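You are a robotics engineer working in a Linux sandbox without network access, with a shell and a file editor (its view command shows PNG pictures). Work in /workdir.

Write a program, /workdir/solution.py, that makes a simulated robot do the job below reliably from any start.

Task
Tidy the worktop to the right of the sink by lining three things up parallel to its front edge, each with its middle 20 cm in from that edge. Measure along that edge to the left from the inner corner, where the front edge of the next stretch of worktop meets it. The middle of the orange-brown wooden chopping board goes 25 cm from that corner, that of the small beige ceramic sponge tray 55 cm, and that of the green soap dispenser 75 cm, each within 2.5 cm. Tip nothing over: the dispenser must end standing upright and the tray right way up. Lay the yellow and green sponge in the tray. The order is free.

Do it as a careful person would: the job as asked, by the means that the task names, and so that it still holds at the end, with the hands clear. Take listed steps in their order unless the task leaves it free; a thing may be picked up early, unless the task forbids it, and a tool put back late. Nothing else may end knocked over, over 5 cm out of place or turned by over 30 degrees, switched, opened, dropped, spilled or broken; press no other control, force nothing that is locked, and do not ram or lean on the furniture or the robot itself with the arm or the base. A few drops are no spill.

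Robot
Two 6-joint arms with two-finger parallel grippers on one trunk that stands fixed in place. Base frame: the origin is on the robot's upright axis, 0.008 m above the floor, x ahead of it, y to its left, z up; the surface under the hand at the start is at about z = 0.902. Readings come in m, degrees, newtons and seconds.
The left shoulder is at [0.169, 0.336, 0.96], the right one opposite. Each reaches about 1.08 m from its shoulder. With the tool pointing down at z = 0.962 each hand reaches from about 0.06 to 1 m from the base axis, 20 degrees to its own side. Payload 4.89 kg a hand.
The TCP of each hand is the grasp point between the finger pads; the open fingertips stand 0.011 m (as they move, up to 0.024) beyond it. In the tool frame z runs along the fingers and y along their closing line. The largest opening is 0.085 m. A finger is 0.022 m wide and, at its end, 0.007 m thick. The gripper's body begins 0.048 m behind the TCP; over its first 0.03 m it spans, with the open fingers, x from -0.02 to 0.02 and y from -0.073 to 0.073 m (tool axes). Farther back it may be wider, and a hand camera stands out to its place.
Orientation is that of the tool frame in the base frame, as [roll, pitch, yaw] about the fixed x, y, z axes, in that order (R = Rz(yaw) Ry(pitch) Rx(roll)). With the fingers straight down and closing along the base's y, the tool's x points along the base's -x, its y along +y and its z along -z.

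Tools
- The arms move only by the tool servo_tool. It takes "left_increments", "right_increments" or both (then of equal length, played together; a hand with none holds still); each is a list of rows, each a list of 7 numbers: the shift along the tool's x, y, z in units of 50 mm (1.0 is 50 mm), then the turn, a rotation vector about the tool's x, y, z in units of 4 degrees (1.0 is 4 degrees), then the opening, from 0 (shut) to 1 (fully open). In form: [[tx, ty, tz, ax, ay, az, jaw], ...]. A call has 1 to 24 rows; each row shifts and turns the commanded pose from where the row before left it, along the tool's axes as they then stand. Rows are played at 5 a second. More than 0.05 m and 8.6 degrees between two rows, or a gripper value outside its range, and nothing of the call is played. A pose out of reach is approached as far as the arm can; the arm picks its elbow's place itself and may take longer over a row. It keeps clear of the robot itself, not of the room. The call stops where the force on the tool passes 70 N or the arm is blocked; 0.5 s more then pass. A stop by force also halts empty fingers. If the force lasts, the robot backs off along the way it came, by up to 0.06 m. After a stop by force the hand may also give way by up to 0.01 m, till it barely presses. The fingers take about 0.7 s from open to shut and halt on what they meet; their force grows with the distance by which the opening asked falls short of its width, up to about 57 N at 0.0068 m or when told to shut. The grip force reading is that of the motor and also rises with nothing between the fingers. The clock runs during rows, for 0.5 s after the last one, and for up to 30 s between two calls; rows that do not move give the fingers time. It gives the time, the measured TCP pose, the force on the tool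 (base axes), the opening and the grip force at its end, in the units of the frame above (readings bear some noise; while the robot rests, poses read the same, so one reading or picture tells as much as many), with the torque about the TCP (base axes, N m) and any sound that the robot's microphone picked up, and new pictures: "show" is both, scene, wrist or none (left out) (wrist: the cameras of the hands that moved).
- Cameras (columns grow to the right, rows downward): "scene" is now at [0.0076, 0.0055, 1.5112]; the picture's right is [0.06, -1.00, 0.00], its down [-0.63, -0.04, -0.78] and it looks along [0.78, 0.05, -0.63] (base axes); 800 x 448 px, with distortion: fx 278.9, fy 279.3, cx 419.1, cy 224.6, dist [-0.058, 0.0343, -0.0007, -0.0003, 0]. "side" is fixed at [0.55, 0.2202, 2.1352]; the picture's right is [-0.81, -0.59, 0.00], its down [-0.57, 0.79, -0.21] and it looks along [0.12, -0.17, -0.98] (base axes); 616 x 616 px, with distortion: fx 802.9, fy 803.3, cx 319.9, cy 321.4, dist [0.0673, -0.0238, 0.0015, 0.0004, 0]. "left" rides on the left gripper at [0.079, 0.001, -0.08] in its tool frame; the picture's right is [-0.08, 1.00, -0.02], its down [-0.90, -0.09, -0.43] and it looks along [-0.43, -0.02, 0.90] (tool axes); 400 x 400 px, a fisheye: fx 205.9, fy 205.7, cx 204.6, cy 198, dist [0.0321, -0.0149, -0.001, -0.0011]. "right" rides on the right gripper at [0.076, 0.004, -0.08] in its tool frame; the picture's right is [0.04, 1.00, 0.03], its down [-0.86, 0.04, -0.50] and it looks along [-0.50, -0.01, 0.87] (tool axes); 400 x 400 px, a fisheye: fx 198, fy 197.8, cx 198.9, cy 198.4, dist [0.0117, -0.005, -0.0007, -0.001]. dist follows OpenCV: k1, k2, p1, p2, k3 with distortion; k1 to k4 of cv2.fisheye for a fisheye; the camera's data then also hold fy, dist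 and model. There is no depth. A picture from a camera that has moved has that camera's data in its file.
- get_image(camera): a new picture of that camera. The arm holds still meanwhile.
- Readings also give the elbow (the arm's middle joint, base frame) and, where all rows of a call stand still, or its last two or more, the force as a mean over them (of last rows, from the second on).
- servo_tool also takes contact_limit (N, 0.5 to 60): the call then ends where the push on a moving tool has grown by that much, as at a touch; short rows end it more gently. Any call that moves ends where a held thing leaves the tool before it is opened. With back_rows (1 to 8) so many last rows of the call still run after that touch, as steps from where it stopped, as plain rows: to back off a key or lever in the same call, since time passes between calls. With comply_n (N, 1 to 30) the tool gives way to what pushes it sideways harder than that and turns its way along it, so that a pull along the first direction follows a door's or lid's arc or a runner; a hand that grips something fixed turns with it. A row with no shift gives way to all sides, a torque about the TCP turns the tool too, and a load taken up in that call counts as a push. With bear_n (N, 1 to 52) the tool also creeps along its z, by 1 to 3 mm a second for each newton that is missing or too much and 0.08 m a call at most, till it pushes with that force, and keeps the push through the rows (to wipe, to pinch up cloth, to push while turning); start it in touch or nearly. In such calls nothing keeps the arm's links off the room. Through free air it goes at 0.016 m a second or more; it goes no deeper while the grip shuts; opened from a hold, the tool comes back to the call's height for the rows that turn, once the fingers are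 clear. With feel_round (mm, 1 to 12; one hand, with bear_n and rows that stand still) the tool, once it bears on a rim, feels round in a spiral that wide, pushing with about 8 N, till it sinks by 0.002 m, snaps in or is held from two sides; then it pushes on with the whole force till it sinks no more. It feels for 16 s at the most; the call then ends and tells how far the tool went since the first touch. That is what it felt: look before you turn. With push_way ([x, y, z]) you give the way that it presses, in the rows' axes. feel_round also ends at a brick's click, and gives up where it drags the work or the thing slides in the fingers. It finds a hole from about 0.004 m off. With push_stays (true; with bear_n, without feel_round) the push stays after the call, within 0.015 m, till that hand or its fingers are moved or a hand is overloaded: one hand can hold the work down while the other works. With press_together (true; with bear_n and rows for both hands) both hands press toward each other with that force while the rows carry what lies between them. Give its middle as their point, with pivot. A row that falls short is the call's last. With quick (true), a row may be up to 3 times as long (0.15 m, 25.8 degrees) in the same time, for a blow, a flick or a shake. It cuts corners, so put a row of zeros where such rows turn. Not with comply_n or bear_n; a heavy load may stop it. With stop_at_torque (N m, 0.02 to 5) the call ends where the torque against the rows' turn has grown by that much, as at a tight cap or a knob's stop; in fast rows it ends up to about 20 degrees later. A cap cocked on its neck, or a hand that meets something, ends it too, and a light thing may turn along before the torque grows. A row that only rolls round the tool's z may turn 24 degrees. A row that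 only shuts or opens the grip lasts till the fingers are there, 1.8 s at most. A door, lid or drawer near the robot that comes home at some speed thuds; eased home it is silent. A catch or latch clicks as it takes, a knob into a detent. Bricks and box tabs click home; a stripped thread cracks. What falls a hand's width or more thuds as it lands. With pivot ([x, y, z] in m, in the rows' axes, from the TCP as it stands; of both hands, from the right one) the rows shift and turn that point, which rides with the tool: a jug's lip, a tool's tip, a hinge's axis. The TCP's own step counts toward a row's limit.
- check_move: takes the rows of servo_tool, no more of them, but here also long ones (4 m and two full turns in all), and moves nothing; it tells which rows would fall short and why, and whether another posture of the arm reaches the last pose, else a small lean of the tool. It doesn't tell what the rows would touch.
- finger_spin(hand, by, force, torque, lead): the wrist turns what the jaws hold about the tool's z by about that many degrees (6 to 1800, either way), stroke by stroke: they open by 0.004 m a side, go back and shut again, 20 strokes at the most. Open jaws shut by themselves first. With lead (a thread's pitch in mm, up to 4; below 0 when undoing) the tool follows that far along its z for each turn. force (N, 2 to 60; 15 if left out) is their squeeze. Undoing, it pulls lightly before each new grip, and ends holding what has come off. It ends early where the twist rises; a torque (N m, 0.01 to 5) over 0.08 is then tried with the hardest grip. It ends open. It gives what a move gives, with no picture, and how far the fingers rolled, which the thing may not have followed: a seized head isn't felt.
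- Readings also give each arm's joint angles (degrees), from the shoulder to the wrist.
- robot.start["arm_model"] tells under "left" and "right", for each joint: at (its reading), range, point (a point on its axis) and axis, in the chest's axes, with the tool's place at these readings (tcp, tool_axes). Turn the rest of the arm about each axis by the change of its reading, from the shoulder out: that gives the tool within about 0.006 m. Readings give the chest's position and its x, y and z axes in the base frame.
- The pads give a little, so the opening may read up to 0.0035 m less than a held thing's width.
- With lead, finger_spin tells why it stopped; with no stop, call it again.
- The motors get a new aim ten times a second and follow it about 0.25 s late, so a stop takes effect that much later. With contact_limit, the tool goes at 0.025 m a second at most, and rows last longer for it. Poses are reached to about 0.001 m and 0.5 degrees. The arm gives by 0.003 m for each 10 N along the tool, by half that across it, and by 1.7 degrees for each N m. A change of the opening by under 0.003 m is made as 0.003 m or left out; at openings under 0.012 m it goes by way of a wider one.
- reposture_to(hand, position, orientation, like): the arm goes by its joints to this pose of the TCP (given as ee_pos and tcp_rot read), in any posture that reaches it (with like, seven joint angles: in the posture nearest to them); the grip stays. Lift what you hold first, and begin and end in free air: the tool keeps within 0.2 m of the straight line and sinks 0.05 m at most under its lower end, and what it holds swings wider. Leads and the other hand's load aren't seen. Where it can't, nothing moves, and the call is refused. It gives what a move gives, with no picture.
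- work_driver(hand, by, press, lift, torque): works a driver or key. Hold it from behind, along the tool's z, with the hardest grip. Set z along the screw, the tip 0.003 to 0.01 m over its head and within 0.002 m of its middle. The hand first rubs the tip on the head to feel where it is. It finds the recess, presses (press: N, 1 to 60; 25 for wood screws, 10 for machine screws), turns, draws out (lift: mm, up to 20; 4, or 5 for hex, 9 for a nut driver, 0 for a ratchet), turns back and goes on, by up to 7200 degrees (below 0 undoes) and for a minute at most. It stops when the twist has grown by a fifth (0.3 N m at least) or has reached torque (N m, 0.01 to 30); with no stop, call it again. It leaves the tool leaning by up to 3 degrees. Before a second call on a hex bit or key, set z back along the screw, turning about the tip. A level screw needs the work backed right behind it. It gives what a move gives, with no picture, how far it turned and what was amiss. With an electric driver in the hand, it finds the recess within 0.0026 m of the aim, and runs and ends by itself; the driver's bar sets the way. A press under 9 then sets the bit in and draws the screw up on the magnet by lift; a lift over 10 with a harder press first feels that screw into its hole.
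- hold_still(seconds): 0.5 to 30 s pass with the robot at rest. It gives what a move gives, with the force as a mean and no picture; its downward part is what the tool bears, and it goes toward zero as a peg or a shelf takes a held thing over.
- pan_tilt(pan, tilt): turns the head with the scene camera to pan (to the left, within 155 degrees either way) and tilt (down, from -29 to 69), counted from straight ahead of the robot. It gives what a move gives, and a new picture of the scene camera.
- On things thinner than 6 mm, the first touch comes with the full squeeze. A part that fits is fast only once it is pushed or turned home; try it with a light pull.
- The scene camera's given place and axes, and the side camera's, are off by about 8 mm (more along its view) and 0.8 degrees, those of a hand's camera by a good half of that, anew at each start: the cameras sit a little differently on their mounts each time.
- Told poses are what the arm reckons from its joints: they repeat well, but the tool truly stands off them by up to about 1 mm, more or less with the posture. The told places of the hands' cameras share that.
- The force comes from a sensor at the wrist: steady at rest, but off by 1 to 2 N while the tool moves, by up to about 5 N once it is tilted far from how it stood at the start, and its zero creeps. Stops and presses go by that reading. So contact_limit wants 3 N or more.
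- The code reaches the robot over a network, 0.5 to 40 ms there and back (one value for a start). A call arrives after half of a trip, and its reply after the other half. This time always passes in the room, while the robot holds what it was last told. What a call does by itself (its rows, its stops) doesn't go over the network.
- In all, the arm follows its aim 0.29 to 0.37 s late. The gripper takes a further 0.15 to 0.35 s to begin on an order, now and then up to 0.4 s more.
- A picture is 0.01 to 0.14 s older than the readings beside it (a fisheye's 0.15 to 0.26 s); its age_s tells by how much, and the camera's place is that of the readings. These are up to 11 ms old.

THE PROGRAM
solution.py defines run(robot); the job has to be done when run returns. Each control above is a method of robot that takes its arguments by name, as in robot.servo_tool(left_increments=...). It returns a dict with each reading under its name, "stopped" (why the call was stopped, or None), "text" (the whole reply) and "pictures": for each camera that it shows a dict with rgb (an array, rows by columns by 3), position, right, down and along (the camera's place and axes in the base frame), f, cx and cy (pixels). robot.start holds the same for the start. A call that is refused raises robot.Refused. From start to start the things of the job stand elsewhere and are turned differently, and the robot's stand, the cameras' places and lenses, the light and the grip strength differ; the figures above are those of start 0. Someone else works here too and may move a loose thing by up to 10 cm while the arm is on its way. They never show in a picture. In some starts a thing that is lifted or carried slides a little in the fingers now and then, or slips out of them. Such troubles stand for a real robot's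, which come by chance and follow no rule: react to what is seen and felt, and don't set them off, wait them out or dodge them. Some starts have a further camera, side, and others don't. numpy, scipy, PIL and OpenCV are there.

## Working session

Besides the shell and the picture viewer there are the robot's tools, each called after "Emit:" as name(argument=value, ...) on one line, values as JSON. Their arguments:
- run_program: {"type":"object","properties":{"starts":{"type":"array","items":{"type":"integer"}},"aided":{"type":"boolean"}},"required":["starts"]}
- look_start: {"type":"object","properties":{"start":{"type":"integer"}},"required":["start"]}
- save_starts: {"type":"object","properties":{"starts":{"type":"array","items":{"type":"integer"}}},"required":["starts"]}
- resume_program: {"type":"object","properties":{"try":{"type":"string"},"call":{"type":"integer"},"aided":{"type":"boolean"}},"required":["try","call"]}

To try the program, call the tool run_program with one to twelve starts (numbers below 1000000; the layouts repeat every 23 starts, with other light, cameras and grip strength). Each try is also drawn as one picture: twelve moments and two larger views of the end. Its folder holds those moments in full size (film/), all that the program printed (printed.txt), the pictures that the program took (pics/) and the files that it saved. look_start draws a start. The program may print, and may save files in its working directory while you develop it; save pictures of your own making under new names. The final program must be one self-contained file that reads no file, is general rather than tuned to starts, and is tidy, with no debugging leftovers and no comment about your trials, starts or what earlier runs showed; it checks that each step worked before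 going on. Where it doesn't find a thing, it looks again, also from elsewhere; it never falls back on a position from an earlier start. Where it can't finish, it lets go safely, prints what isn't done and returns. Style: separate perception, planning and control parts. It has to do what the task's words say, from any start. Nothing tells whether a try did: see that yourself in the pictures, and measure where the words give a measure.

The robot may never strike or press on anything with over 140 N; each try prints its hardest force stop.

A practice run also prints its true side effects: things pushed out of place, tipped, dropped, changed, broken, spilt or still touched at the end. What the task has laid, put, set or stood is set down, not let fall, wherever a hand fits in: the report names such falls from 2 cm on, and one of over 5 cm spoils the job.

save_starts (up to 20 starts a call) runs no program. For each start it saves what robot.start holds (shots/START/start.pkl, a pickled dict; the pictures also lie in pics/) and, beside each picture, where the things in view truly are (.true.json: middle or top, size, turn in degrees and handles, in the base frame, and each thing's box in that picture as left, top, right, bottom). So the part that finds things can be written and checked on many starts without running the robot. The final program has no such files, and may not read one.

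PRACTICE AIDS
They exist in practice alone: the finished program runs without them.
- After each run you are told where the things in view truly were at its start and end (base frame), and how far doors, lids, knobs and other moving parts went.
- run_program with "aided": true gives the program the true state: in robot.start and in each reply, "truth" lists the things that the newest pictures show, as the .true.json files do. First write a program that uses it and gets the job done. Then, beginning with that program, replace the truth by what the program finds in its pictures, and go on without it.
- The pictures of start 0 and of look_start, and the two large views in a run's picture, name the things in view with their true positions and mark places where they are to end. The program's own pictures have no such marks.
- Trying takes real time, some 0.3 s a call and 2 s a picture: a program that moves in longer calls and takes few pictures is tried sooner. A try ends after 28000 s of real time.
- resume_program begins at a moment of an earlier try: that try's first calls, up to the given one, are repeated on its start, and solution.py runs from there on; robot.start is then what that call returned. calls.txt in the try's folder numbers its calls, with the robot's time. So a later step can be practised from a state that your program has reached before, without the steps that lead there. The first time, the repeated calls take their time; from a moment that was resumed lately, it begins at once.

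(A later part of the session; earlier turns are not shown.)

View /workdir/dev/m.png

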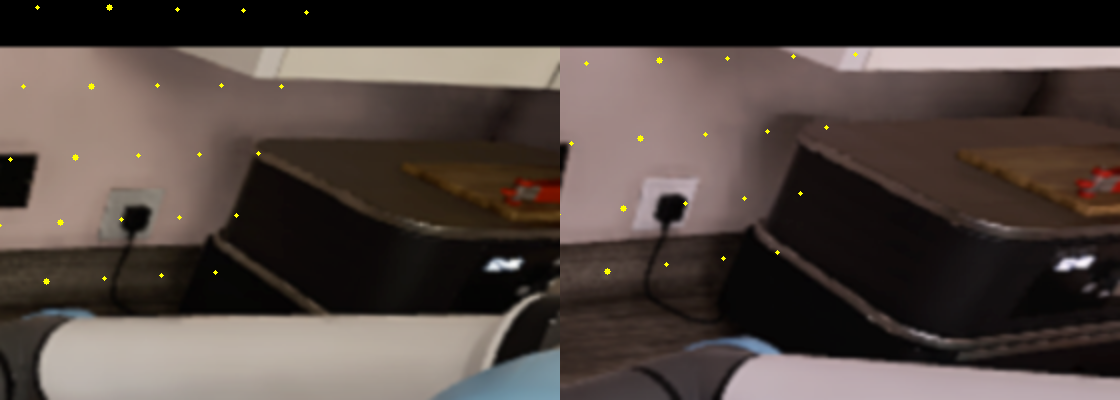

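```bash
cd /workdir && wc -l src/*.py dev/debug.py && cat src/10_model.py src/20_camera.py
```

```text
  284 src/10_model.py
  145 src/20_camera.py
  310 src/30_scene.py
  324 src/40_plan.py
  129 src/50_control.py
  299 src/60_job.py
   61 dev/debug.py
 1552 total
"""Lines up a chopping board, a sponge tray and a soap dispenser, and lays the sponge in the tray.

Parts: models of the robot and the things, perception, planning, control, and the job itself.
Lengths are in metres, angles in degrees, and poses are 4 x 4 matrices in the base frame. The
worktop's frame stands at the inner corner: x points in from the front edge, y to the left along it.
"""
from dataclasses import dataclass, replace
from functools import cached_property, partial
from itertools import combinations, product

import cv2
import numpy as np
from scipy import ndimage
from scipy.optimize import least_squares
from scipy.spatial import ConvexHull, cKDTree
from scipy.spatial.transform import Rotation

BOARD, TRAY, SPONGE, DISPENSER = "chopping board", "sponge tray", "sponge", "soap dispenser"
HANDS = ("left", "right")
FROM_EDGE = 0.20
FROM_CORNER = {BOARD: 0.25, TRAY: 0.55, DISPENSER: 0.75}


# --------------------------------------------------------------------------------------------------
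# Geometry
# --------------------------------------------------------------------------------------------------

def shift(x=0.0, y=0.0, z=0.0):
    pose = np.eye(4)
    pose[:3, 3] = x, y, z
    return pose


def turn(axes, angles):
    pose = np.eye(4)
    pose[:3, :3] = Rotation.from_euler(axes, angles, degrees=True).as_matrix()
    return pose


def inverse(pose):
    return np.linalg.inv(pose)


def transform(pose, points):
    return np.asarray(points, float) @ pose[:3, :3].T + pose[:3, 3]


def unit(vectors):
    return vectors / np.linalg.norm(vectors, axis=-1, keepdims=True)


def heading_of(pose):
    return np.degrees(np.arctan2(pose[1, 0], pose[0, 0]))


def wrapped(angle, period=360.0):
    return (angle + period / 2) % period - period / 2


def apart(a, b):
    """The distance and the angle between two poses."""
    cosine = (np.trace(a[:3, :3].T @ b[:3, :3]) - 1) / 2
    return np.linalg.norm(a[:3, 3] - b[:3, 3]), np.degrees(np.arccos(np.clip(cosine, -1, 1)))


def near(a, b, distance, angle):
    return np.less(apart(a, b), (distance, angle)).all()


def between(a, b, fractions):
    """Poses on the straight way from a to b."""
    fractions = np.asarray(fractions, float)[:, None]
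    rotation = Rotation.from_matrix(a[:3, :3].T @ b[:3, :3]).as_rotvec()
    poses = np.tile(a, (len(fractions), 1, 1))
    poses[:, :3, :3] = a[:3, :3] @ Rotation.from_rotvec(fractions * rotation).as_matrix()
    poses[:, :3, 3] += fractions * (b[:3, 3] - a[:3, 3])
    return poses


def along(waypoints, step, swing):
    """Poses from the first waypoint to the last, at most that step and swing apart."""
    poses = [waypoints[0][None]]
    for a, b in zip(waypoints, waypoints[1:]):
        count = int(max(np.divide(apart(a, b), (step, swing)))) + 1
        poses.append(between(a, b, np.arange(1, count + 1) / count))
    return np.concatenate(poses)


def grid(xs, ys, z=0.0):
    """The points of a level grid, one row for each x."""
    x, y = np.meshgrid(xs, ys, indexing="ij")
    return np.stack([x, y, np.full(x.shape, float(z))], -1)


def pointing(heading=0.0, lean=0.0):
    """The tool's orientation with the fingers leaning from straight down toward the heading."""
    return turn("z", heading) @ turn("y", 180 - lean)


# --------------------------------------------------------------------------------------------------
# Models of the robot and the things
# --------------------------------------------------------------------------------------------------

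FULL_OPENING, FINGER_WIDTH = 0.085, 0.022
# The trunk, neck and head: where their axis stands, and their heights against their radii.
TRUNK_X, TRUNK_PROFILE = -0.1, ((1.02, 1.14, 1.38, 1.5), (0.14, 0.06, 0.06, 0.16))


def other_hand(hand):
    return HANDS[1 - HANDS.index(hand)]


def fingertip_reach(opening):
    """How far the fingertips stand beyond the TCP: they swing forward as they shut."""
    return float(np.interp(opening, [0, 0.03, 0.05, 0.07, 0.085], [0.0245, 0.0235, 0.021, 0.0165, 0.011]))


def hand_spheres(opening):
    """Spheres (x, y, z, radius in the tool frame) that cover the gripper and its camera."""
    tip, pad = fingertip_reach(opening), opening / 2
    spheres = [(0, 0, z, 0.041) for z in (-0.125, -0.155, -0.185, -0.215)]
    spheres += [(0.087, 0, -0.097, 0.032), (0.052, 0, -0.12, 0.02)]
    for side in (-1, 1):
        spheres += [(x, side * (pad + 0.005), tip - 0.005, 0.0055) for x in (-0.0065, 0.0065)]
        spheres += [(x, side * (pad + 0.006), tip - back, 0.0075)
                    for x in (-0.005, 0.005) for back in (0.016, 0.027, 0.038)]
        knuckle = np.array([0, side * (pad + 0.024), tip - 0.056, 0.016])
        outer_root, inner_root = (0, side * 0.06, tip - 0.1, 0.016), (0, side * 0.016, -0.072, 0.022)
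        spheres += list(np.linspace(knuckle, outer_root, 4))
        spheres += list(np.linspace(knuckle - (0, side * 0.016, 0, 0), inner_root, 4))
        spheres += [(0, side * 0.028, -0.092, 0.024)]
        spheres += [(-0.044, side * 0.01, z, 0.017) for z in (-0.1, -0.118)]
    return np.array(spheres, float)


def moved_spheres(poses, spheres):
    """The spheres as they ride on each of the poses."""
    centres = np.einsum("nij,kj->nki", poses[:, :3, :3], spheres[:, :3]) + poses[:, None, :3, 3]
    return np.dstack([centres, np.broadcast_to(spheres[:, 3], centres.shape[:2])])


def gaps_between(a, b):
    """The gap between each set of spheres in a and its fellow in b."""
    a, b = a[:, :, None], b[:, None]
    return (np.linalg.norm(a[..., :3] - b[..., :3], axis=-1) - a[..., 3] - b[..., 3]).min((1, 2))


class Arm:
    """Kinematics of one arm, for many postures at once. Joint angles are in radians."""
    # Which of the spheres cover which part.
    HAND, UPPER_ARM, FOREARM, WRIST = slice(0, -31), slice(-31, -24), slice(-24, -13), slice(-15, None)

    def __init__(self, start, hand):
        model, chest = start["arm_model"][hand], np.eye(4)
        chest[:3, :3], chest[:3, 3] = np.transpose(start["chest axes"]), start["chest position"]
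        self.used = np.any(model["axis"], axis=1)
        self.axes = unit(np.array(model["axis"])[self.used] @ chest[:3, :3].T)
        self.points = transform(chest, np.array(model["point"])[self.used])
        self.rest = np.radians(model["at"])[self.used]
        self.limits = np.radians(model["range"])[self.used]
        tool = shift(*model["tcp"])
        tool[:3, :3] = Rotation.from_matrix(np.transpose(model["tool_axes"])).as_matrix()
        self.tool = chest @ tool

    def forward(self, joints):
        """The tool's pose, and a point on each joint's axis and that axis."""
        link = np.tile(np.eye(4), (len(joints), 1, 1))
        points, axes = [], []
        for axis, point, angles in zip(self.axes, self.points, (joints - self.rest).T):
            axes.append(link[:, :3, :3] @ axis)
            points.append(link[:, :3, :3] @ point + link[:, :3, 3])
            step = np.tile(np.eye(4), (len(joints), 1, 1))
            step[:, :3, :3] = Rotation.from_rotvec(angles[:, None] * axis).as_matrix()
            step[:, :3, 3] = point - step[:, :3, :3] @ point
            link = link @ step
        return link @ self.tool, np.stack(points, 1), np.stack(axes, 1)

    def solve(self, poses):
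        """The joints for each pose, and their margin in degrees from limits and singular postures."""
        joints = np.tile(self.rest, (len(poses), 1))
        unsolved = np.arange(len(poses))
        for _ in range(25):
            tool, points, axes = self.forward(joints[unsolved])
            wanted = poses[unsolved]
            twist = Rotation.from_matrix(wanted[:, :3, :3] @ tool[:, :3, :3].transpose(0, 2, 1))
            error = np.hstack([wanted[:, :3, 3] - tool[:, :3, 3], twist.as_rotvec()])
            jacobian = np.dstack([np.cross(axes, tool[:, None, :3, 3] - points), axes])
            normal = jacobian @ jacobian.transpose(0, 2, 1) + 1e-3 * np.eye(6)
            step = np.linalg.solve(normal, jacobian @ error[..., None])[..., 0]
            step /= np.maximum(1, np.abs(step).max(1, keepdims=True) / 0.35)
            joints[unsolved] = np.clip(joints[unsolved] + step, *self.limits.T)
            unsolved = unsolved[np.abs(error).max(1) > 5e-4]
            if not len(unsolved):
                break
        room = np.column_stack([joints - self.limits[:, 0], self.limits[:, 1] - joints,
                                np.arcsin(np.abs(np.sin(joints[:, 4]))) - 0.15])
        margin = np.degrees(room.min(1))
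        margin[unsolved] = -np.inf
        return joints, margin

    def spheres(self, joints, opening):
        """Spheres that cover the arm and its hand in each posture."""
        tool, points, axes = self.forward(joints)
        shoulder, elbow, forearm_end, wrist = (points[:, i] for i in (1, 2, 3, 4))
        across, ahead = axes[:, 1], tool[:, :3, 2]
        upper_end = elbow + 1.15 * across * np.sum((shoulder - elbow) * across, 1, keepdims=True)
        hub = tool[:, :3, 3] + ahead * np.sum((wrist - tool[:, :3, 3]) * ahead, 1, keepdims=True)
        links = [(shoulder, upper_end, 0.065, 7), (elbow, forearm_end, 0.052, 9)]
        links += [(a + 0.035 * unit(a - b), b, 0.046, 5)
                  for a, b in ((forearm_end, wrist), (wrist, hub), (hub, hub + 0.01 * ahead))]
        parts = [np.dstack([np.linspace(a, b, count, axis=1), np.full((len(a), count), radius)])
                 for a, b, radius, count in links]
        return np.concatenate([moved_spheres(tool, hand_spheres(opening))] + parts, 1)


def ring(height, half_length, half_width, radius):
    """Points round a level rectangle with rounded corners."""
    points = []
    for quarter, signs in enumerate([(1, 1), (-1, 1), (-1, -1), (1, -1)]):
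        angles = (quarter + np.linspace(0, 1, 7)) * np.pi / 2
        centre = np.multiply(signs, (half_length - radius, half_width - radius))
        points += [(*(centre + radius * np.array([np.cos(a), np.sin(a)])), height) for a in angles]
    return np.array(points)


# Cross-sections of each thing from the foot up: height, half length, half width, corner radius.
SECTIONS = {
    BOARD: [(0.001, 0.124, 0.084, 0.003), (0.016, 0.125, 0.085, 0.003)],
    TRAY: [(0.0, 0.081, 0.036, 0.014), (0.026, 0.09, 0.045, 0.022)],
    SPONGE: [(0.001, 0.04, 0.025, 0.003), (0.025, 0.04, 0.025, 0.003)],
    DISPENSER: [(0.001, 0.026, 0.026, 0.026), (0.112, 0.026, 0.026, 0.026), (0.152, 0.012, 0.012, 0.012)],
}
PUMP_SECTIONS = [(0.165, 0.013, 0.013, 0.013), (0.185, 0.035, 0.035, 0.035), (0.198, 0.035, 0.035, 0.035)]
SPONGE_TOP_SECTIONS = [(0.02, 0.04, 0.025, 0.003), (0.026, 0.04, 0.025, 0.003)]
TRAY_FLOOR = 0.0045
UNSEEN = 0.05  # The doubt about a place that is only presumed.


@dataclass(frozen=True, eq=False)
class Thing:
    """A thing where it was seen, give or take the doubt. Its frame stands in its foot, x along it."""
    name: str
    pose: np.ndarray
    scale: float = 1.0
    doubt: float = UNSEEN

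    @property
    def place(self):
        return self.pose[:3, 3]

    @property
    def height(self):
        return SECTIONS[self.name][-1][0] * self.scale

    def outline(self):
        """Points whose convex hull is the part of the thing that it is known by."""
        return transform(self.pose, OUTLINES[self.name] * self.scale)

    def body(self):
        """Points all over the thing, some millimetres apart."""
        return transform(self.pose, BODIES[self.name] * self.scale)

    @cached_property
    def tree(self):
        return cKDTree(self.body())


def body_points(sections, spacing=0.007):
    """Points that fill the solid with these cross-sections."""
    sections, layers = np.array(sections), []
    for height in np.linspace(0, sections[-1, 0], int(sections[-1, 0] / 0.01) + 2):
        length, width, radius = (np.interp(height, sections[:, 0], sections[:, i]) for i in (1, 2, 3))
        xs, ys = (np.linspace(-half, half, 2 * int(half / spacing) + 3) for half in (length, width))
        points = grid(xs, ys, height).reshape(-1, 3)
        beyond = np.maximum(np.abs(points[:, :2]) - (length - radius, width - radius), 0)
        layers.append(points[np.linalg.norm(beyond, axis=1) < radius + 0.0015])
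    return np.vstack(layers)


RIMS = {name: np.vstack([ring(*section) for section in SECTIONS[name]]) for name in SECTIONS}
OUTLINES = {**RIMS, SPONGE: np.vstack([ring(*section) for section in SPONGE_TOP_SECTIONS])}
BODIES = {name: body_points(SECTIONS[name] + PUMP_SECTIONS * (name == DISPENSER)) for name in SECTIONS}


# --------------------------------------------------------------------------------------------------
# Perception: cameras
# --------------------------------------------------------------------------------------------------

class View:
    """A picture with its camera model. The mount is the camera's error: a shift and a rotation vector."""

    def __init__(self, camera, picture, robot_spheres, mount):
        self.camera, self.rgb, self.robot_spheres = camera, np.asarray(picture["rgb"]), robot_spheres
        self.told = shift(*picture["position"])
        axes = np.column_stack([picture["right"], picture["down"], picture["along"]])
        self.told[:3, :3] = Rotation.from_matrix(axes).as_matrix()
        self.focal = np.array([picture["f"], picture.get("fy", picture["f"])], float)
        self.centre = np.array([picture["cx"], picture["cy"]], float)
        self.angles, self.radii = self.lens_curve(picture)
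        self.pose = self.mounted(mount)

    @staticmethod
    def lens_curve(picture):
        """A table of the angle from the optical axis against the radius in the picture."""
        angles, k = np.linspace(0, 1.25, 500), np.append(picture.get("dist", []), np.zeros(5))
        if picture.get("model") == "fisheye":
            return angles, angles * np.polyval([k[3], k[2], k[1], k[0], 1], angles ** 2)
        radii = np.tan(angles) * np.polyval([k[4], k[1], k[0], 1], np.tan(angles) ** 2)
        return angles, np.maximum.accumulate(radii)

    def mounted(self, mount):
        error = shift(*mount[:3])
        error[:3, :3] = Rotation.from_rotvec(mount[3:]).as_matrix()
        return self.told @ error

    @property
    def eye(self):
        return self.pose[:3, 3]

    def project(self, points):
        local = transform(inverse(self.pose), points)
        off_axis = np.linalg.norm(local[..., :2], axis=-1, keepdims=True) + 1e-12
        radius = np.interp(np.arctan2(off_axis, local[..., 2:]), self.angles, self.radii, right=50)
        return local[..., :2] / off_axis * radius * self.focal + self.centre

    def local_rays(self, pixels):
        flat = (np.asarray(pixels, float) - self.centre) / self.focal
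        radius = np.linalg.norm(flat, axis=-1, keepdims=True) + 1e-12
        angle = np.interp(radius, self.radii, self.angles)
        return np.concatenate([flat / radius * np.sin(angle), np.cos(angle)], -1)

    def rays(self, pixels):
        return self.local_rays(pixels) @ self.pose[:3, :3].T

    def sample(self, image, points):
        """The values of an image of this view at a grid of points; zero outside the picture."""
        pixels = self.project(points).astype(np.float32)
        return cv2.remap(image.astype(np.float32), pixels[..., 0], pixels[..., 1], cv2.INTER_LINEAR)

    def sees(self, points):
        return self.sample(self.clear, points) > 0.99

    @cached_property
    def pixel_rays(self):
        return self.local_rays(np.dstack(np.indices(self.rgb.shape[:2])[::-1])).astype(np.float32)

    @cached_property
    def clear(self):
        """The pixels that show the room: inside the lens's circle and not behind the robot."""
        off_axis = np.degrees(np.arccos(self.pixel_rays[..., 2])).astype(int)
        lit = cv2.blur(self.rgb, (5, 5)).max(2) > 25
        share_lit = np.bincount(off_axis[lit], minlength=90) / (np.bincount(off_axis.ravel(), minlength=90) + 1)
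        clear = off_axis < np.flatnonzero(share_lit > 0.1).max(initial=0) - 1
        clear[:2] = clear[-2:] = clear[:, :2] = clear[:, -2:] = False
        for centre, radius in zip(transform(inverse(self.pose), self.robot_spheres[:, :3]),
                                  self.robot_spheres[:, 3] + 0.004):
            distance = np.linalg.norm(centre)
            if distance > radius + 0.01 and centre[2] > 0:
                clear &= self.pixel_rays @ centre.astype(np.float32) < np.sqrt(distance ** 2 - radius ** 2)
        return clear

    @cached_property
    def log_rgb(self):
        return np.log(cv2.GaussianBlur(self.rgb.astype(np.float32), (0, 0), 0.6) + 6)

    def remount(self, mount):
        self.pose = self.mounted(mount)
        self.__dict__.pop("clear", None)


def on_level(eyes, rays, height):
    """Where rays come down on the level plane of that height."""
    return eyes + rays * (height - eyes[..., 2:]) / np.minimum(rays[..., 2:], -1e-3)


def grain_map(view, points):
    """The fine texture that the view shows at a grid of points, and where it shows any."""
    grey, seen = view.sample(view.log_rgb.mean(2), points), view.sees(points)
    seen &= unit(points - view.eye)[..., 2] < -0.5
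    return np.clip(cv2.GaussianBlur(grey, (0, 0), 0.8) - cv2.GaussianBlur(grey, (0, 0), 4), -0.15, 0.15), seen


def patch_matches(first, second, half=16, reach=14):
    """Pairs of places in two grain maps that show the same patch."""
    (grain_a, seen_a), (grain_b, seen_b) = first, second
    usable = ndimage.minimum_filter(seen_a & seen_b, 2 * half + 9, mode="constant")
    wide = half + reach
    for row, col in product(*(range(wide, size - wide, 22) for size in usable.shape)):
        if not usable[row, col]:
            continue
        patch = grain_a[row - half:row + half + 1, col - half:col + half + 1]
        area = grain_b[row - wide:row + wide + 1, col - wide:col + wide + 1]
        score = cv2.matchTemplate(area, patch, cv2.TM_CCOEFF_NORMED)
        i, j = np.unravel_index(score.argmax(), score.shape)
        if score[i, j] > 0.65 and 0 < i < 2 * reach and 0 < j < 2 * reach:
            fine = [(s[0] - s[2]) / (2 * (s[0] - 2 * s[1] + s[2]) - 1e-9)
                    for s in (score[i - 1:i + 2, j], score[i, j - 1:j + 2])]
            yield (row, col), (row + i - reach + fine[0], col + j - reach + fine[1])


def calibrate(views, height, height_spread):
    """A hand camera's mount and the worktop's height that bring the grain in its views to agree."""
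    cell, origin = 0.0015, np.mean([view.eye for view in views], 0)[:2] - (0.25, 0.6)
    points = grid(origin[0] + cell * np.arange(480), origin[1] + cell * np.arange(800), height)
    maps = [grain_map(view, points) for view in views]
    indices, rays = [], []
    for pair in combinations(range(len(views)), 2):
        for places in patch_matches(maps[pair[0]], maps[pair[1]]):
            indices.append(pair)
            rays.append([transform(inverse(views[i].pose), [*(origin + cell * np.array(place)), height])
                         for i, place in zip(pair, places)])
    if len(indices) < 30:
        return None
    indices, rays = np.array(indices), np.array(rays)
    spread = np.array([0.004] * 3 + [0.007] * 3 + [height_spread])

    def mismatch(x):
        poses = np.array([view.mounted(x[:6] * spread[:6]) for view in views])[indices]
        hits = on_level(poses[..., :3, 3], np.einsum("nkij,nkj->nki", poses[..., :3, :3], rays),
                        height + x[6] * spread[6])
        return (hits[:, 0] - hits[:, 1])[:, :2].ravel()

    x = np.zeros(7)
    for tolerance in (0.01, 0.004, 0.002, 0.001, 0.0007, 0.0007):
        weights = 1 / np.sqrt(1 + (mismatch(x) / tolerance) ** 4) / 0.0015
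        x = least_squares(lambda x: np.append(weights * mismatch(x), x), x).x
    return x[:6] * spread[:6], height + x[6] * spread[6]
```

```bash
cd /workdir && cat src/30_scene.py
```

```text
# --------------------------------------------------------------------------------------------------
# Perception: the worktop
# --------------------------------------------------------------------------------------------------

WORKTOP_DEPTH, WORKTOP_LENGTH, FRONT_FACE = 0.62, 0.92, 0.035


def disagreement(views, points, ignoring=(), sheen=0):
    """How much views of one camera differ at a grid of points: little where the surface really is.

    The things in ignoring are left out, as are differences that are wider than sheen cells.
    """
    samples = []
    for view in views:
        usable = view.clear.copy()
        for thing in ignoring:
            usable &= outside_of(view, thing.body(), view.pixel_rays) > 0.008
        samples.append((view.camera, view.sample(view.log_rgb, points), view.sample(usable, points) > 0.99))
    worst = np.full(points.shape[:2], np.nan)
    for (camera_a, a, seen_a), (camera_b, b, seen_b) in combinations(samples, 2):
        both = seen_a & seen_b
        if camera_a != camera_b or both.sum() < 2000:
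            continue
        difference = cv2.GaussianBlur((a - b - np.median((a - b)[both], 0)) * both[..., None], (0, 0), 0.8)
        if sheen:
            coded = np.clip(128 + 128 * difference, 0, 255).astype(np.uint8)
            difference -= cv2.medianBlur(coded, sheen) / 128 - 1
        worst = np.fmax(worst, np.where(both, np.abs(difference).max(2), np.nan))
    return worst


def step_strength(gaps, width):
    """For each row of a map, how much more gap there is in the rows before it than in those after."""
    known = np.isfinite(gaps)
    total, count = (np.cumsum(np.pad(values, ((width + 1, width), (0, 0))), 0)
                    for values in (np.where(known, gaps, 0), known))
    count = count[width:] - count[:-width]
    mean = np.where(count > width / 3, (total[width:] - total[:-width]) / np.maximum(count, 1), np.nan)
    return np.nansum(mean[:len(gaps)] - mean[width:width + len(gaps)], 1)


def gap_map(views, frame, xs, ys):
    """From 0 where the views show a surface in the frame's plane to 1 where they look past it."""
    return np.clip((disagreement(views, transform(frame, grid(xs, ys))) - 0.15) / 0.25, 0, 1)


def find_front_edge(views, guess, reach, swing):
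    """The guessed frame, put on the front edge within that reach and swing; None if none shows."""
    cell, blur = 0.002, 0.005
    xs, ys = np.arange(-0.3, 0.35, cell), np.arange(0.04, WORKTOP_LENGTH, cell)
    gaps, best = gap_map(views, guess, xs, ys), (0.1, None)
    rows, cols = np.indices(gaps.shape)
    for angle in np.linspace(-swing, swing, 41):
        slant = -np.tan(np.radians(angle)) * (cols - cols.mean())
        sheared = ndimage.map_coordinates(gaps, [rows + slant, cols], order=1, cval=np.nan)
        strength = (step_strength(sheared, 15) + step_strength(sheared, 3)) / 2 * cell * (np.abs(xs) < reach)
        if strength.max() > best[0]:
            middle = shift(xs[strength.argmax()] - blur, ys.mean())
            best = strength.max(), guess @ middle @ turn("z", angle) @ shift(0, -ys.mean())
    return best[1]


def corner_sighting(view, edge):
    """How plainly, how far along the edge and at what slant a view shows the light gap ending."""
    cell = 0.002
    xs, ys = np.arange(-0.034, -0.008, cell), np.arange(-0.4, 0.4, cell)
    strip, top = transform(edge, grid(xs, ys)), transform(edge, grid(0.005 - xs, ys))
    if view.sees(top).sum() < 100:
        return 0.0, 0.0, 0.0
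    grey = np.median(view.sample(view.log_rgb, top)[view.sees(top)], 0)
    red, green, _ = np.moveaxis(view.sample(view.log_rgb, strip) - grey, 2, 0)
    gaps = np.where(view.sees(strip), np.clip((red - 0.15) / 0.35, 0, 1) * (green - red < 0.25), np.nan).T
    strength = -(step_strength(gaps, 20) + step_strength(gaps, 4)) / 2 / len(xs)
    strength -= np.cumsum(np.nansum(gaps, 1)) / len(xs) * cell / 0.05  # No gap lies beyond the corner.
    end, eye = ys[strength.argmax()] - cell / 2, transform(inverse(edge), view.eye)
    # The gap seems to end early, by as much as the view sees of the next stretch's front face.
    slant = max(0.0, (eye[1] - end) / eye[2])
    return strength.max(), end - FRONT_FACE * slant, slant


def find_corner(views, edge, witnesses):
    """The frame on the front edge, slid to the inner corner; None unless so many views agree on it."""
    strength, place, slant = np.transpose([corner_sighting(view, edge) for view in views])
    agree = (np.abs(place - place[:, None]) < 0.02) & (strength > 0.35)
    chosen = agree[np.argmax(agree @ strength)]
    if chosen.sum() < witnesses:
        return None
    return edge @ shift(0, np.average(place[chosen], weights=(strength / (0.05 + slant ** 4))[chosen]))


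def large_patches(mask, least):
    labels, _ = ndimage.label(mask)
    return mask & (np.bincount(labels.ravel()) > least)[labels]


def find_clutter(views, worktop, things):
    """Points on whatever else lies on the worktop, such as a utensil."""
    cell = 0.002
    xs, ys = np.arange(0.015, WORKTOP_DEPTH - 0.02, cell), np.arange(0.05, WORKTOP_LENGTH - 0.01, cell)
    odd = disagreement(views, transform(worktop, grid(xs, ys)), things, sheen=41) > 0.33
    odd = ndimage.binary_opening(ndimage.binary_closing(odd, iterations=2), iterations=3)
    odd = large_patches(odd, 0.0008 / cell ** 2)
    # A raised thing also disturbs the worktop that it hides, so that part is trimmed off.
    raised, solid = grid(xs, ys, 0.018), odd.copy()
    for view in views:
        eye = transform(inverse(worktop), view.eye)
        behind = (on_level(eye, raised - eye, 0)[..., :2] - (xs[0], ys[0])) / cell
        hidden = ndimage.map_coordinates(odd, behind.transpose(2, 0, 1), order=0, cval=True)
        solid &= hidden | (unit(raised - eye)[..., 2] > -0.7) | ~view.sees(transform(worktop, raised))
    places = grid(xs, ys)[::3, ::3][large_patches(solid, 0.0001 / cell ** 2)[::3, ::3]]
    return transform(worktop, np.vstack([places + (0, 0, height) for height in (0.008, 0.018, 0.028)]))


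# --------------------------------------------------------------------------------------------------
# Perception: the things
# --------------------------------------------------------------------------------------------------

def outside_of(view, points, local_rays):
    """How far each ray passes outside the convex hull of the points; negative where it hits."""
    local = transform(inverse(view.pose), points)
    axis = unit(unit(local).mean(0))
    across = np.linalg.svd(axis[None])[2][1:]
    sides = ConvexHull(local @ across.T / np.maximum(local @ axis, 0.005)[:, None]).equations
    normals = unit(sides[:, :2] @ across + sides[:, 2:] * axis).astype(local_rays.dtype)
    return (local_rays @ normals.T).max(-1) * np.linalg.norm(local.mean(0))


def colour_masks(view, worktop, name):
    """A mask for each colour that a thing may be known by, and one of all that may be part of it.

    Colours are taken against the worktop, which counts as grey.
    """
    top = transform(worktop, grid(np.arange(0.02, WORKTOP_DEPTH, 0.01), np.arange(0, WORKTOP_LENGTH, 0.01)))
    shades = view.sample(view.log_rgb, top)
    bare = view.sees(top) & (np.ptp(shades, axis=2) < 0.8)
    grey = np.median(shades[bare] if bare.any() else view.log_rgb[view.clear], 0)
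    red, green, blue = np.moveaxis(view.log_rgb - grey, 2, 0)
    orange = (red - green > 0.2) & (red - blue > 0.45) & (red > -0.9)
    verdant = (2 * green - red - blue > 0.33) & (green > -1.0) & ~orange
    beige = (red - blue + 0.3 * green > 0.13) & (green > -0.4) & ~orange & ~verdant
    pad = (green - red > 0.25) & (green - blue > 0.05) & (green > -1.7)
    foam = (2 * green - red - blue > 0.22) & (green > 0.55) & ~orange
    masks = {BOARD: [orange], TRAY: [beige], SPONGE: [pad, foam], DISPENSER: [verdant & (green - red > 0.4)]}[name]
    masks = [ndimage.binary_opening(ndimage.binary_closing(mask), np.ones((3, 3))) for mask in masks]
    fill = np.any(masks, 0) | {TRAY: verdant, DISPENSER: green > 0.1}.get(name, False)
    # Only rays that pass low over the worktop can meet the thing.
    camera = inverse(worktop) @ view.pose
    rays = view.pixel_rays @ camera[:3, :3].T
    low = on_level(camera[:3, 3], rays, 0)
    high = on_level(camera[:3, 3], rays, min(SECTIONS[name][-1][0] + 0.03, camera[2, 3]))
    above = (np.maximum(low, high)[..., :2] > (-0.06 if name == BOARD else 0.003, 0)).all(2)
    above &= (np.minimum(low, high)[..., :2] < (WORKTOP_DEPTH + 0.01, WORKTOP_LENGTH + 0.15)).all(2)
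    return [mask & above for mask in masks], fill


def first_guesses(view, worktop, name, mask):
    """Rough poses of a thing from the largest patches of its colour."""
    labels, _ = ndimage.label(mask)
    sizes, level = np.bincount(labels.ravel())[1:], worktop[2, 3]
    for label in [i + 1 for i in np.argsort(-sizes)[:4] if sizes[i] > 25]:
        rays = view.rays(np.argwhere(labels == label)[:, ::-1])
        if name == DISPENSER:
            feet = on_level(view.eye, rays, level)
            nearest = feet[np.argsort(np.linalg.norm(feet - view.eye, axis=1))[:len(feet) // 50 + 3]].mean(0)
            yield Thing(name, shift(*(nearest[:2] + SECTIONS[name][0][1] * unit((nearest - view.eye)[:2])), level))
            continue
        top = on_level(view.eye, rays, level + 0.7 * SECTIONS[name][-1][0])
        middle, sides, angle = cv2.minAreaRect(top[:, :2].astype(np.float32))
        if np.prod(sides) > np.prod(SECTIONS[name][-1][1:3]):
            for extra in (0, 90):
                yield Thing(name, shift(*middle, level) @ turn("z", angle + extra))


def fit_outline(view, clear, mask, guess):
    """The guess, moved till its outline lies on the mask's border; None if too little of that shows."""
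    border = ndimage.binary_fill_holes(mask)
    border &= ~ndimage.binary_erosion(border) & ndimage.binary_erosion(clear, iterations=2)
    rays = view.pixel_rays[border].astype(float)
    rays = rays[outside_of(view, guess.outline(), rays) < 0.025]
    if len(rays) < 25:
        return None
    if guess.name == DISPENSER:  # Its labels cut into the green, so only the outer border counts.
        rays = rays[outside_of(view, transform(view.pose, rays), rays) > -2.5 / view.focal[0]]
    rays = rays[::len(rays) // 200 + 1]
    pixel = np.linalg.norm(guess.place - view.eye) / view.focal[0]

    def varied(x):
        ahead, aside, angle, growth, blur = x * (0.05, 0.05, 30, 0.02, 0.7 * pixel)
        pose = guess.pose @ shift(ahead, aside) @ turn("z", angle)
        return replace(guess, pose=pose, scale=1 + growth), blur

    def misses(x):
        thing, blur = varied(x)
        return outside_of(view, thing.outline(), rays) - blur

    x = np.zeros(5)
    for tolerance in (0.02, 0.008, 0.004, 0.002, 0.001):
        weights = np.sqrt(40 / len(rays) / (1 + (misses(x) / max(tolerance, pixel)) ** 4)) / pixel
        x = least_squares(lambda x: np.append(weights * misses(x), x), x, method="lm", ftol=1e-3).x
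    return varied(x)[0]


def likeness(view, clear, mask, fill, thing, least_in_view):
    """Near 1 where the thing is well in view and its outline holds its colours, with none around it."""
    outside = outside_of(view, thing.outline(), view.pixel_rays)
    inner, around = clear & (outside < -0.001), clear & (outside > 0.002) & (outside < 0.01)
    in_view = view.sample(clear, thing.body()[None, ::5]).mean()
    if inner.sum() < 30 or not around.any() or in_view < least_in_view or abs(thing.scale - 1) > 0.1:
        return 0.0
    return min(fill[inner].mean(), 3 * mask[inner].mean()) - mask[around].mean() - 0.15 * (1 - in_view)


def shows_at(view, worktop, thing):
    """Whether a thing's colours fill most of the outline that it is thought to have."""
    inner = view.clear & (outside_of(view, thing.outline(), view.pixel_rays) < 0)
    return inner.any() and colour_masks(view, worktop, thing.name)[1][inner].mean() > 0.45


def offset_over(thing, support):
    """A thing's pose in the frame of another, or None unless both are known and it is over that one."""
    if thing is None or support is None:
        return None
    offset = inverse(support.pose) @ thing.pose
    return offset if (np.abs(offset[:2, 3]) < SECTIONS[support.name][-1][1:3]).all() else None


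def at_rest(thing, worktop, known):
    """The thing, put level on what is under it."""
    level = worktop[2, 3]
    for support, height in ((BOARD, SECTIONS[BOARD][-1][0]), (TRAY, TRAY_FLOOR)):
        if thing.name == SPONGE and offset_over(thing, known.get(support)) is not None:
            level += height
    return replace(thing, pose=shift(*thing.place[:2], level) @ turn("z", heading_of(thing.pose)))


def find_thing(view, worktop, name, known, least_in_view=0.35):
    """The best sighting of a thing with at least that share of it in the view, or None.

    The known things serve as first guess and keep the two green ones from being mixed up.
    """
    masks, fill = colour_masks(view, worktop, name)
    clear = view.clear
    rival = known.get({SPONGE: DISPENSER, DISPENSER: SPONGE}.get(name))
    if rival:
        clear = clear & (outside_of(view, rival.outline(), view.pixel_rays) > 0.003)
    guesses = ((mask, guess) for mask in masks & clear
               for guess in (known.get(name), *first_guesses(view, worktop, name, mask)) if guess)
    best, best_score = None, 0.72
    for mask, guess in guesses:
        thing = fit_outline(view, clear, mask, at_rest(guess, worktop, known))
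        if thing is None:
            continue
        inward, leftward, _ = transform(inverse(worktop), thing.place)
        on_worktop = -0.02 < inward < WORKTOP_DEPTH and 0.05 < leftward < WORKTOP_LENGTH + 0.1
        score = likeness(view, clear, mask, fill, thing, least_in_view)
        if on_worktop and score > best_score:
            sight = view.eye - thing.place
            doubt = 0.012 * sight @ sight / sight[2] + 0.03 * (1 - score)
            best, best_score = replace(thing, doubt=doubt), score
        if best_score > 0.93:
            break
    return best


class Scene:
    """What is known of the worktop, and of the things and the clutter on it."""

    def __init__(self, worktop):
        self.worktop, self.things, self.clutter = worktop, {}, cKDTree(np.empty((0, 3)))

    def take_stock(self, views):
        """Finds everything afresh, each thing where most of the views agree on it."""
        self.things = {}
        for name in (BOARD, TRAY, DISPENSER, SPONGE):
            sightings = list(filter(None, (find_thing(view, self.worktop, name, self.things) for view in views)))
            groups = [[b for b in sightings if np.linalg.norm(a.place - b.place) < 0.04] for a in sightings]
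            if groups:
                group = max(groups, key=lambda group: sum(1 / thing.doubt for thing in group))
                self.things[name] = min(group, key=lambda thing: thing.doubt)
        self.clutter = cKDTree(find_clutter(views, self.worktop, self.things.values()))

    def observe(self, view, sought=None):
        """Takes over the sightings that are better than before or show a change; gives the names seen.

        All but the thing sought count only when they are seen well and almost whole.
        """
        seen = set()
        for name in (BOARD, TRAY, DISPENSER, SPONGE):
            new = find_thing(view, self.worktop, name, self.things, 0.35 if name == sought else 0.85)
            if new is None or (name != sought and new.doubt > 0.011):
                continue
            seen.add(name)
            old = self.things.setdefault(name, new)
            # A thing looks the same when turned end for end, and the dispenser however it is turned.
            change = heading_of(new.pose) - heading_of(old.pose)
            real_change = 0 if name == DISPENSER else wrapped(change, 180)
            moved = np.linalg.norm(new.place - old.place) + np.radians(abs(real_change)) * SECTIONS[name][0][1]
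            if new.doubt < old.doubt + 0.002 or moved > new.doubt + old.doubt:
                self.things[name] = replace(new, pose=new.pose @ turn("z", real_change - change))
        return seen

    def distrust(self, name):
        """Keeps a thing's place only as a hint till it is seen again."""
        if name in self.things:
            self.things[name] = replace(self.things[name], doubt=UNSEEN)

    def sponge_offset(self):
        return offset_over(self.things.get(SPONGE), self.things.get(TRAY))
```

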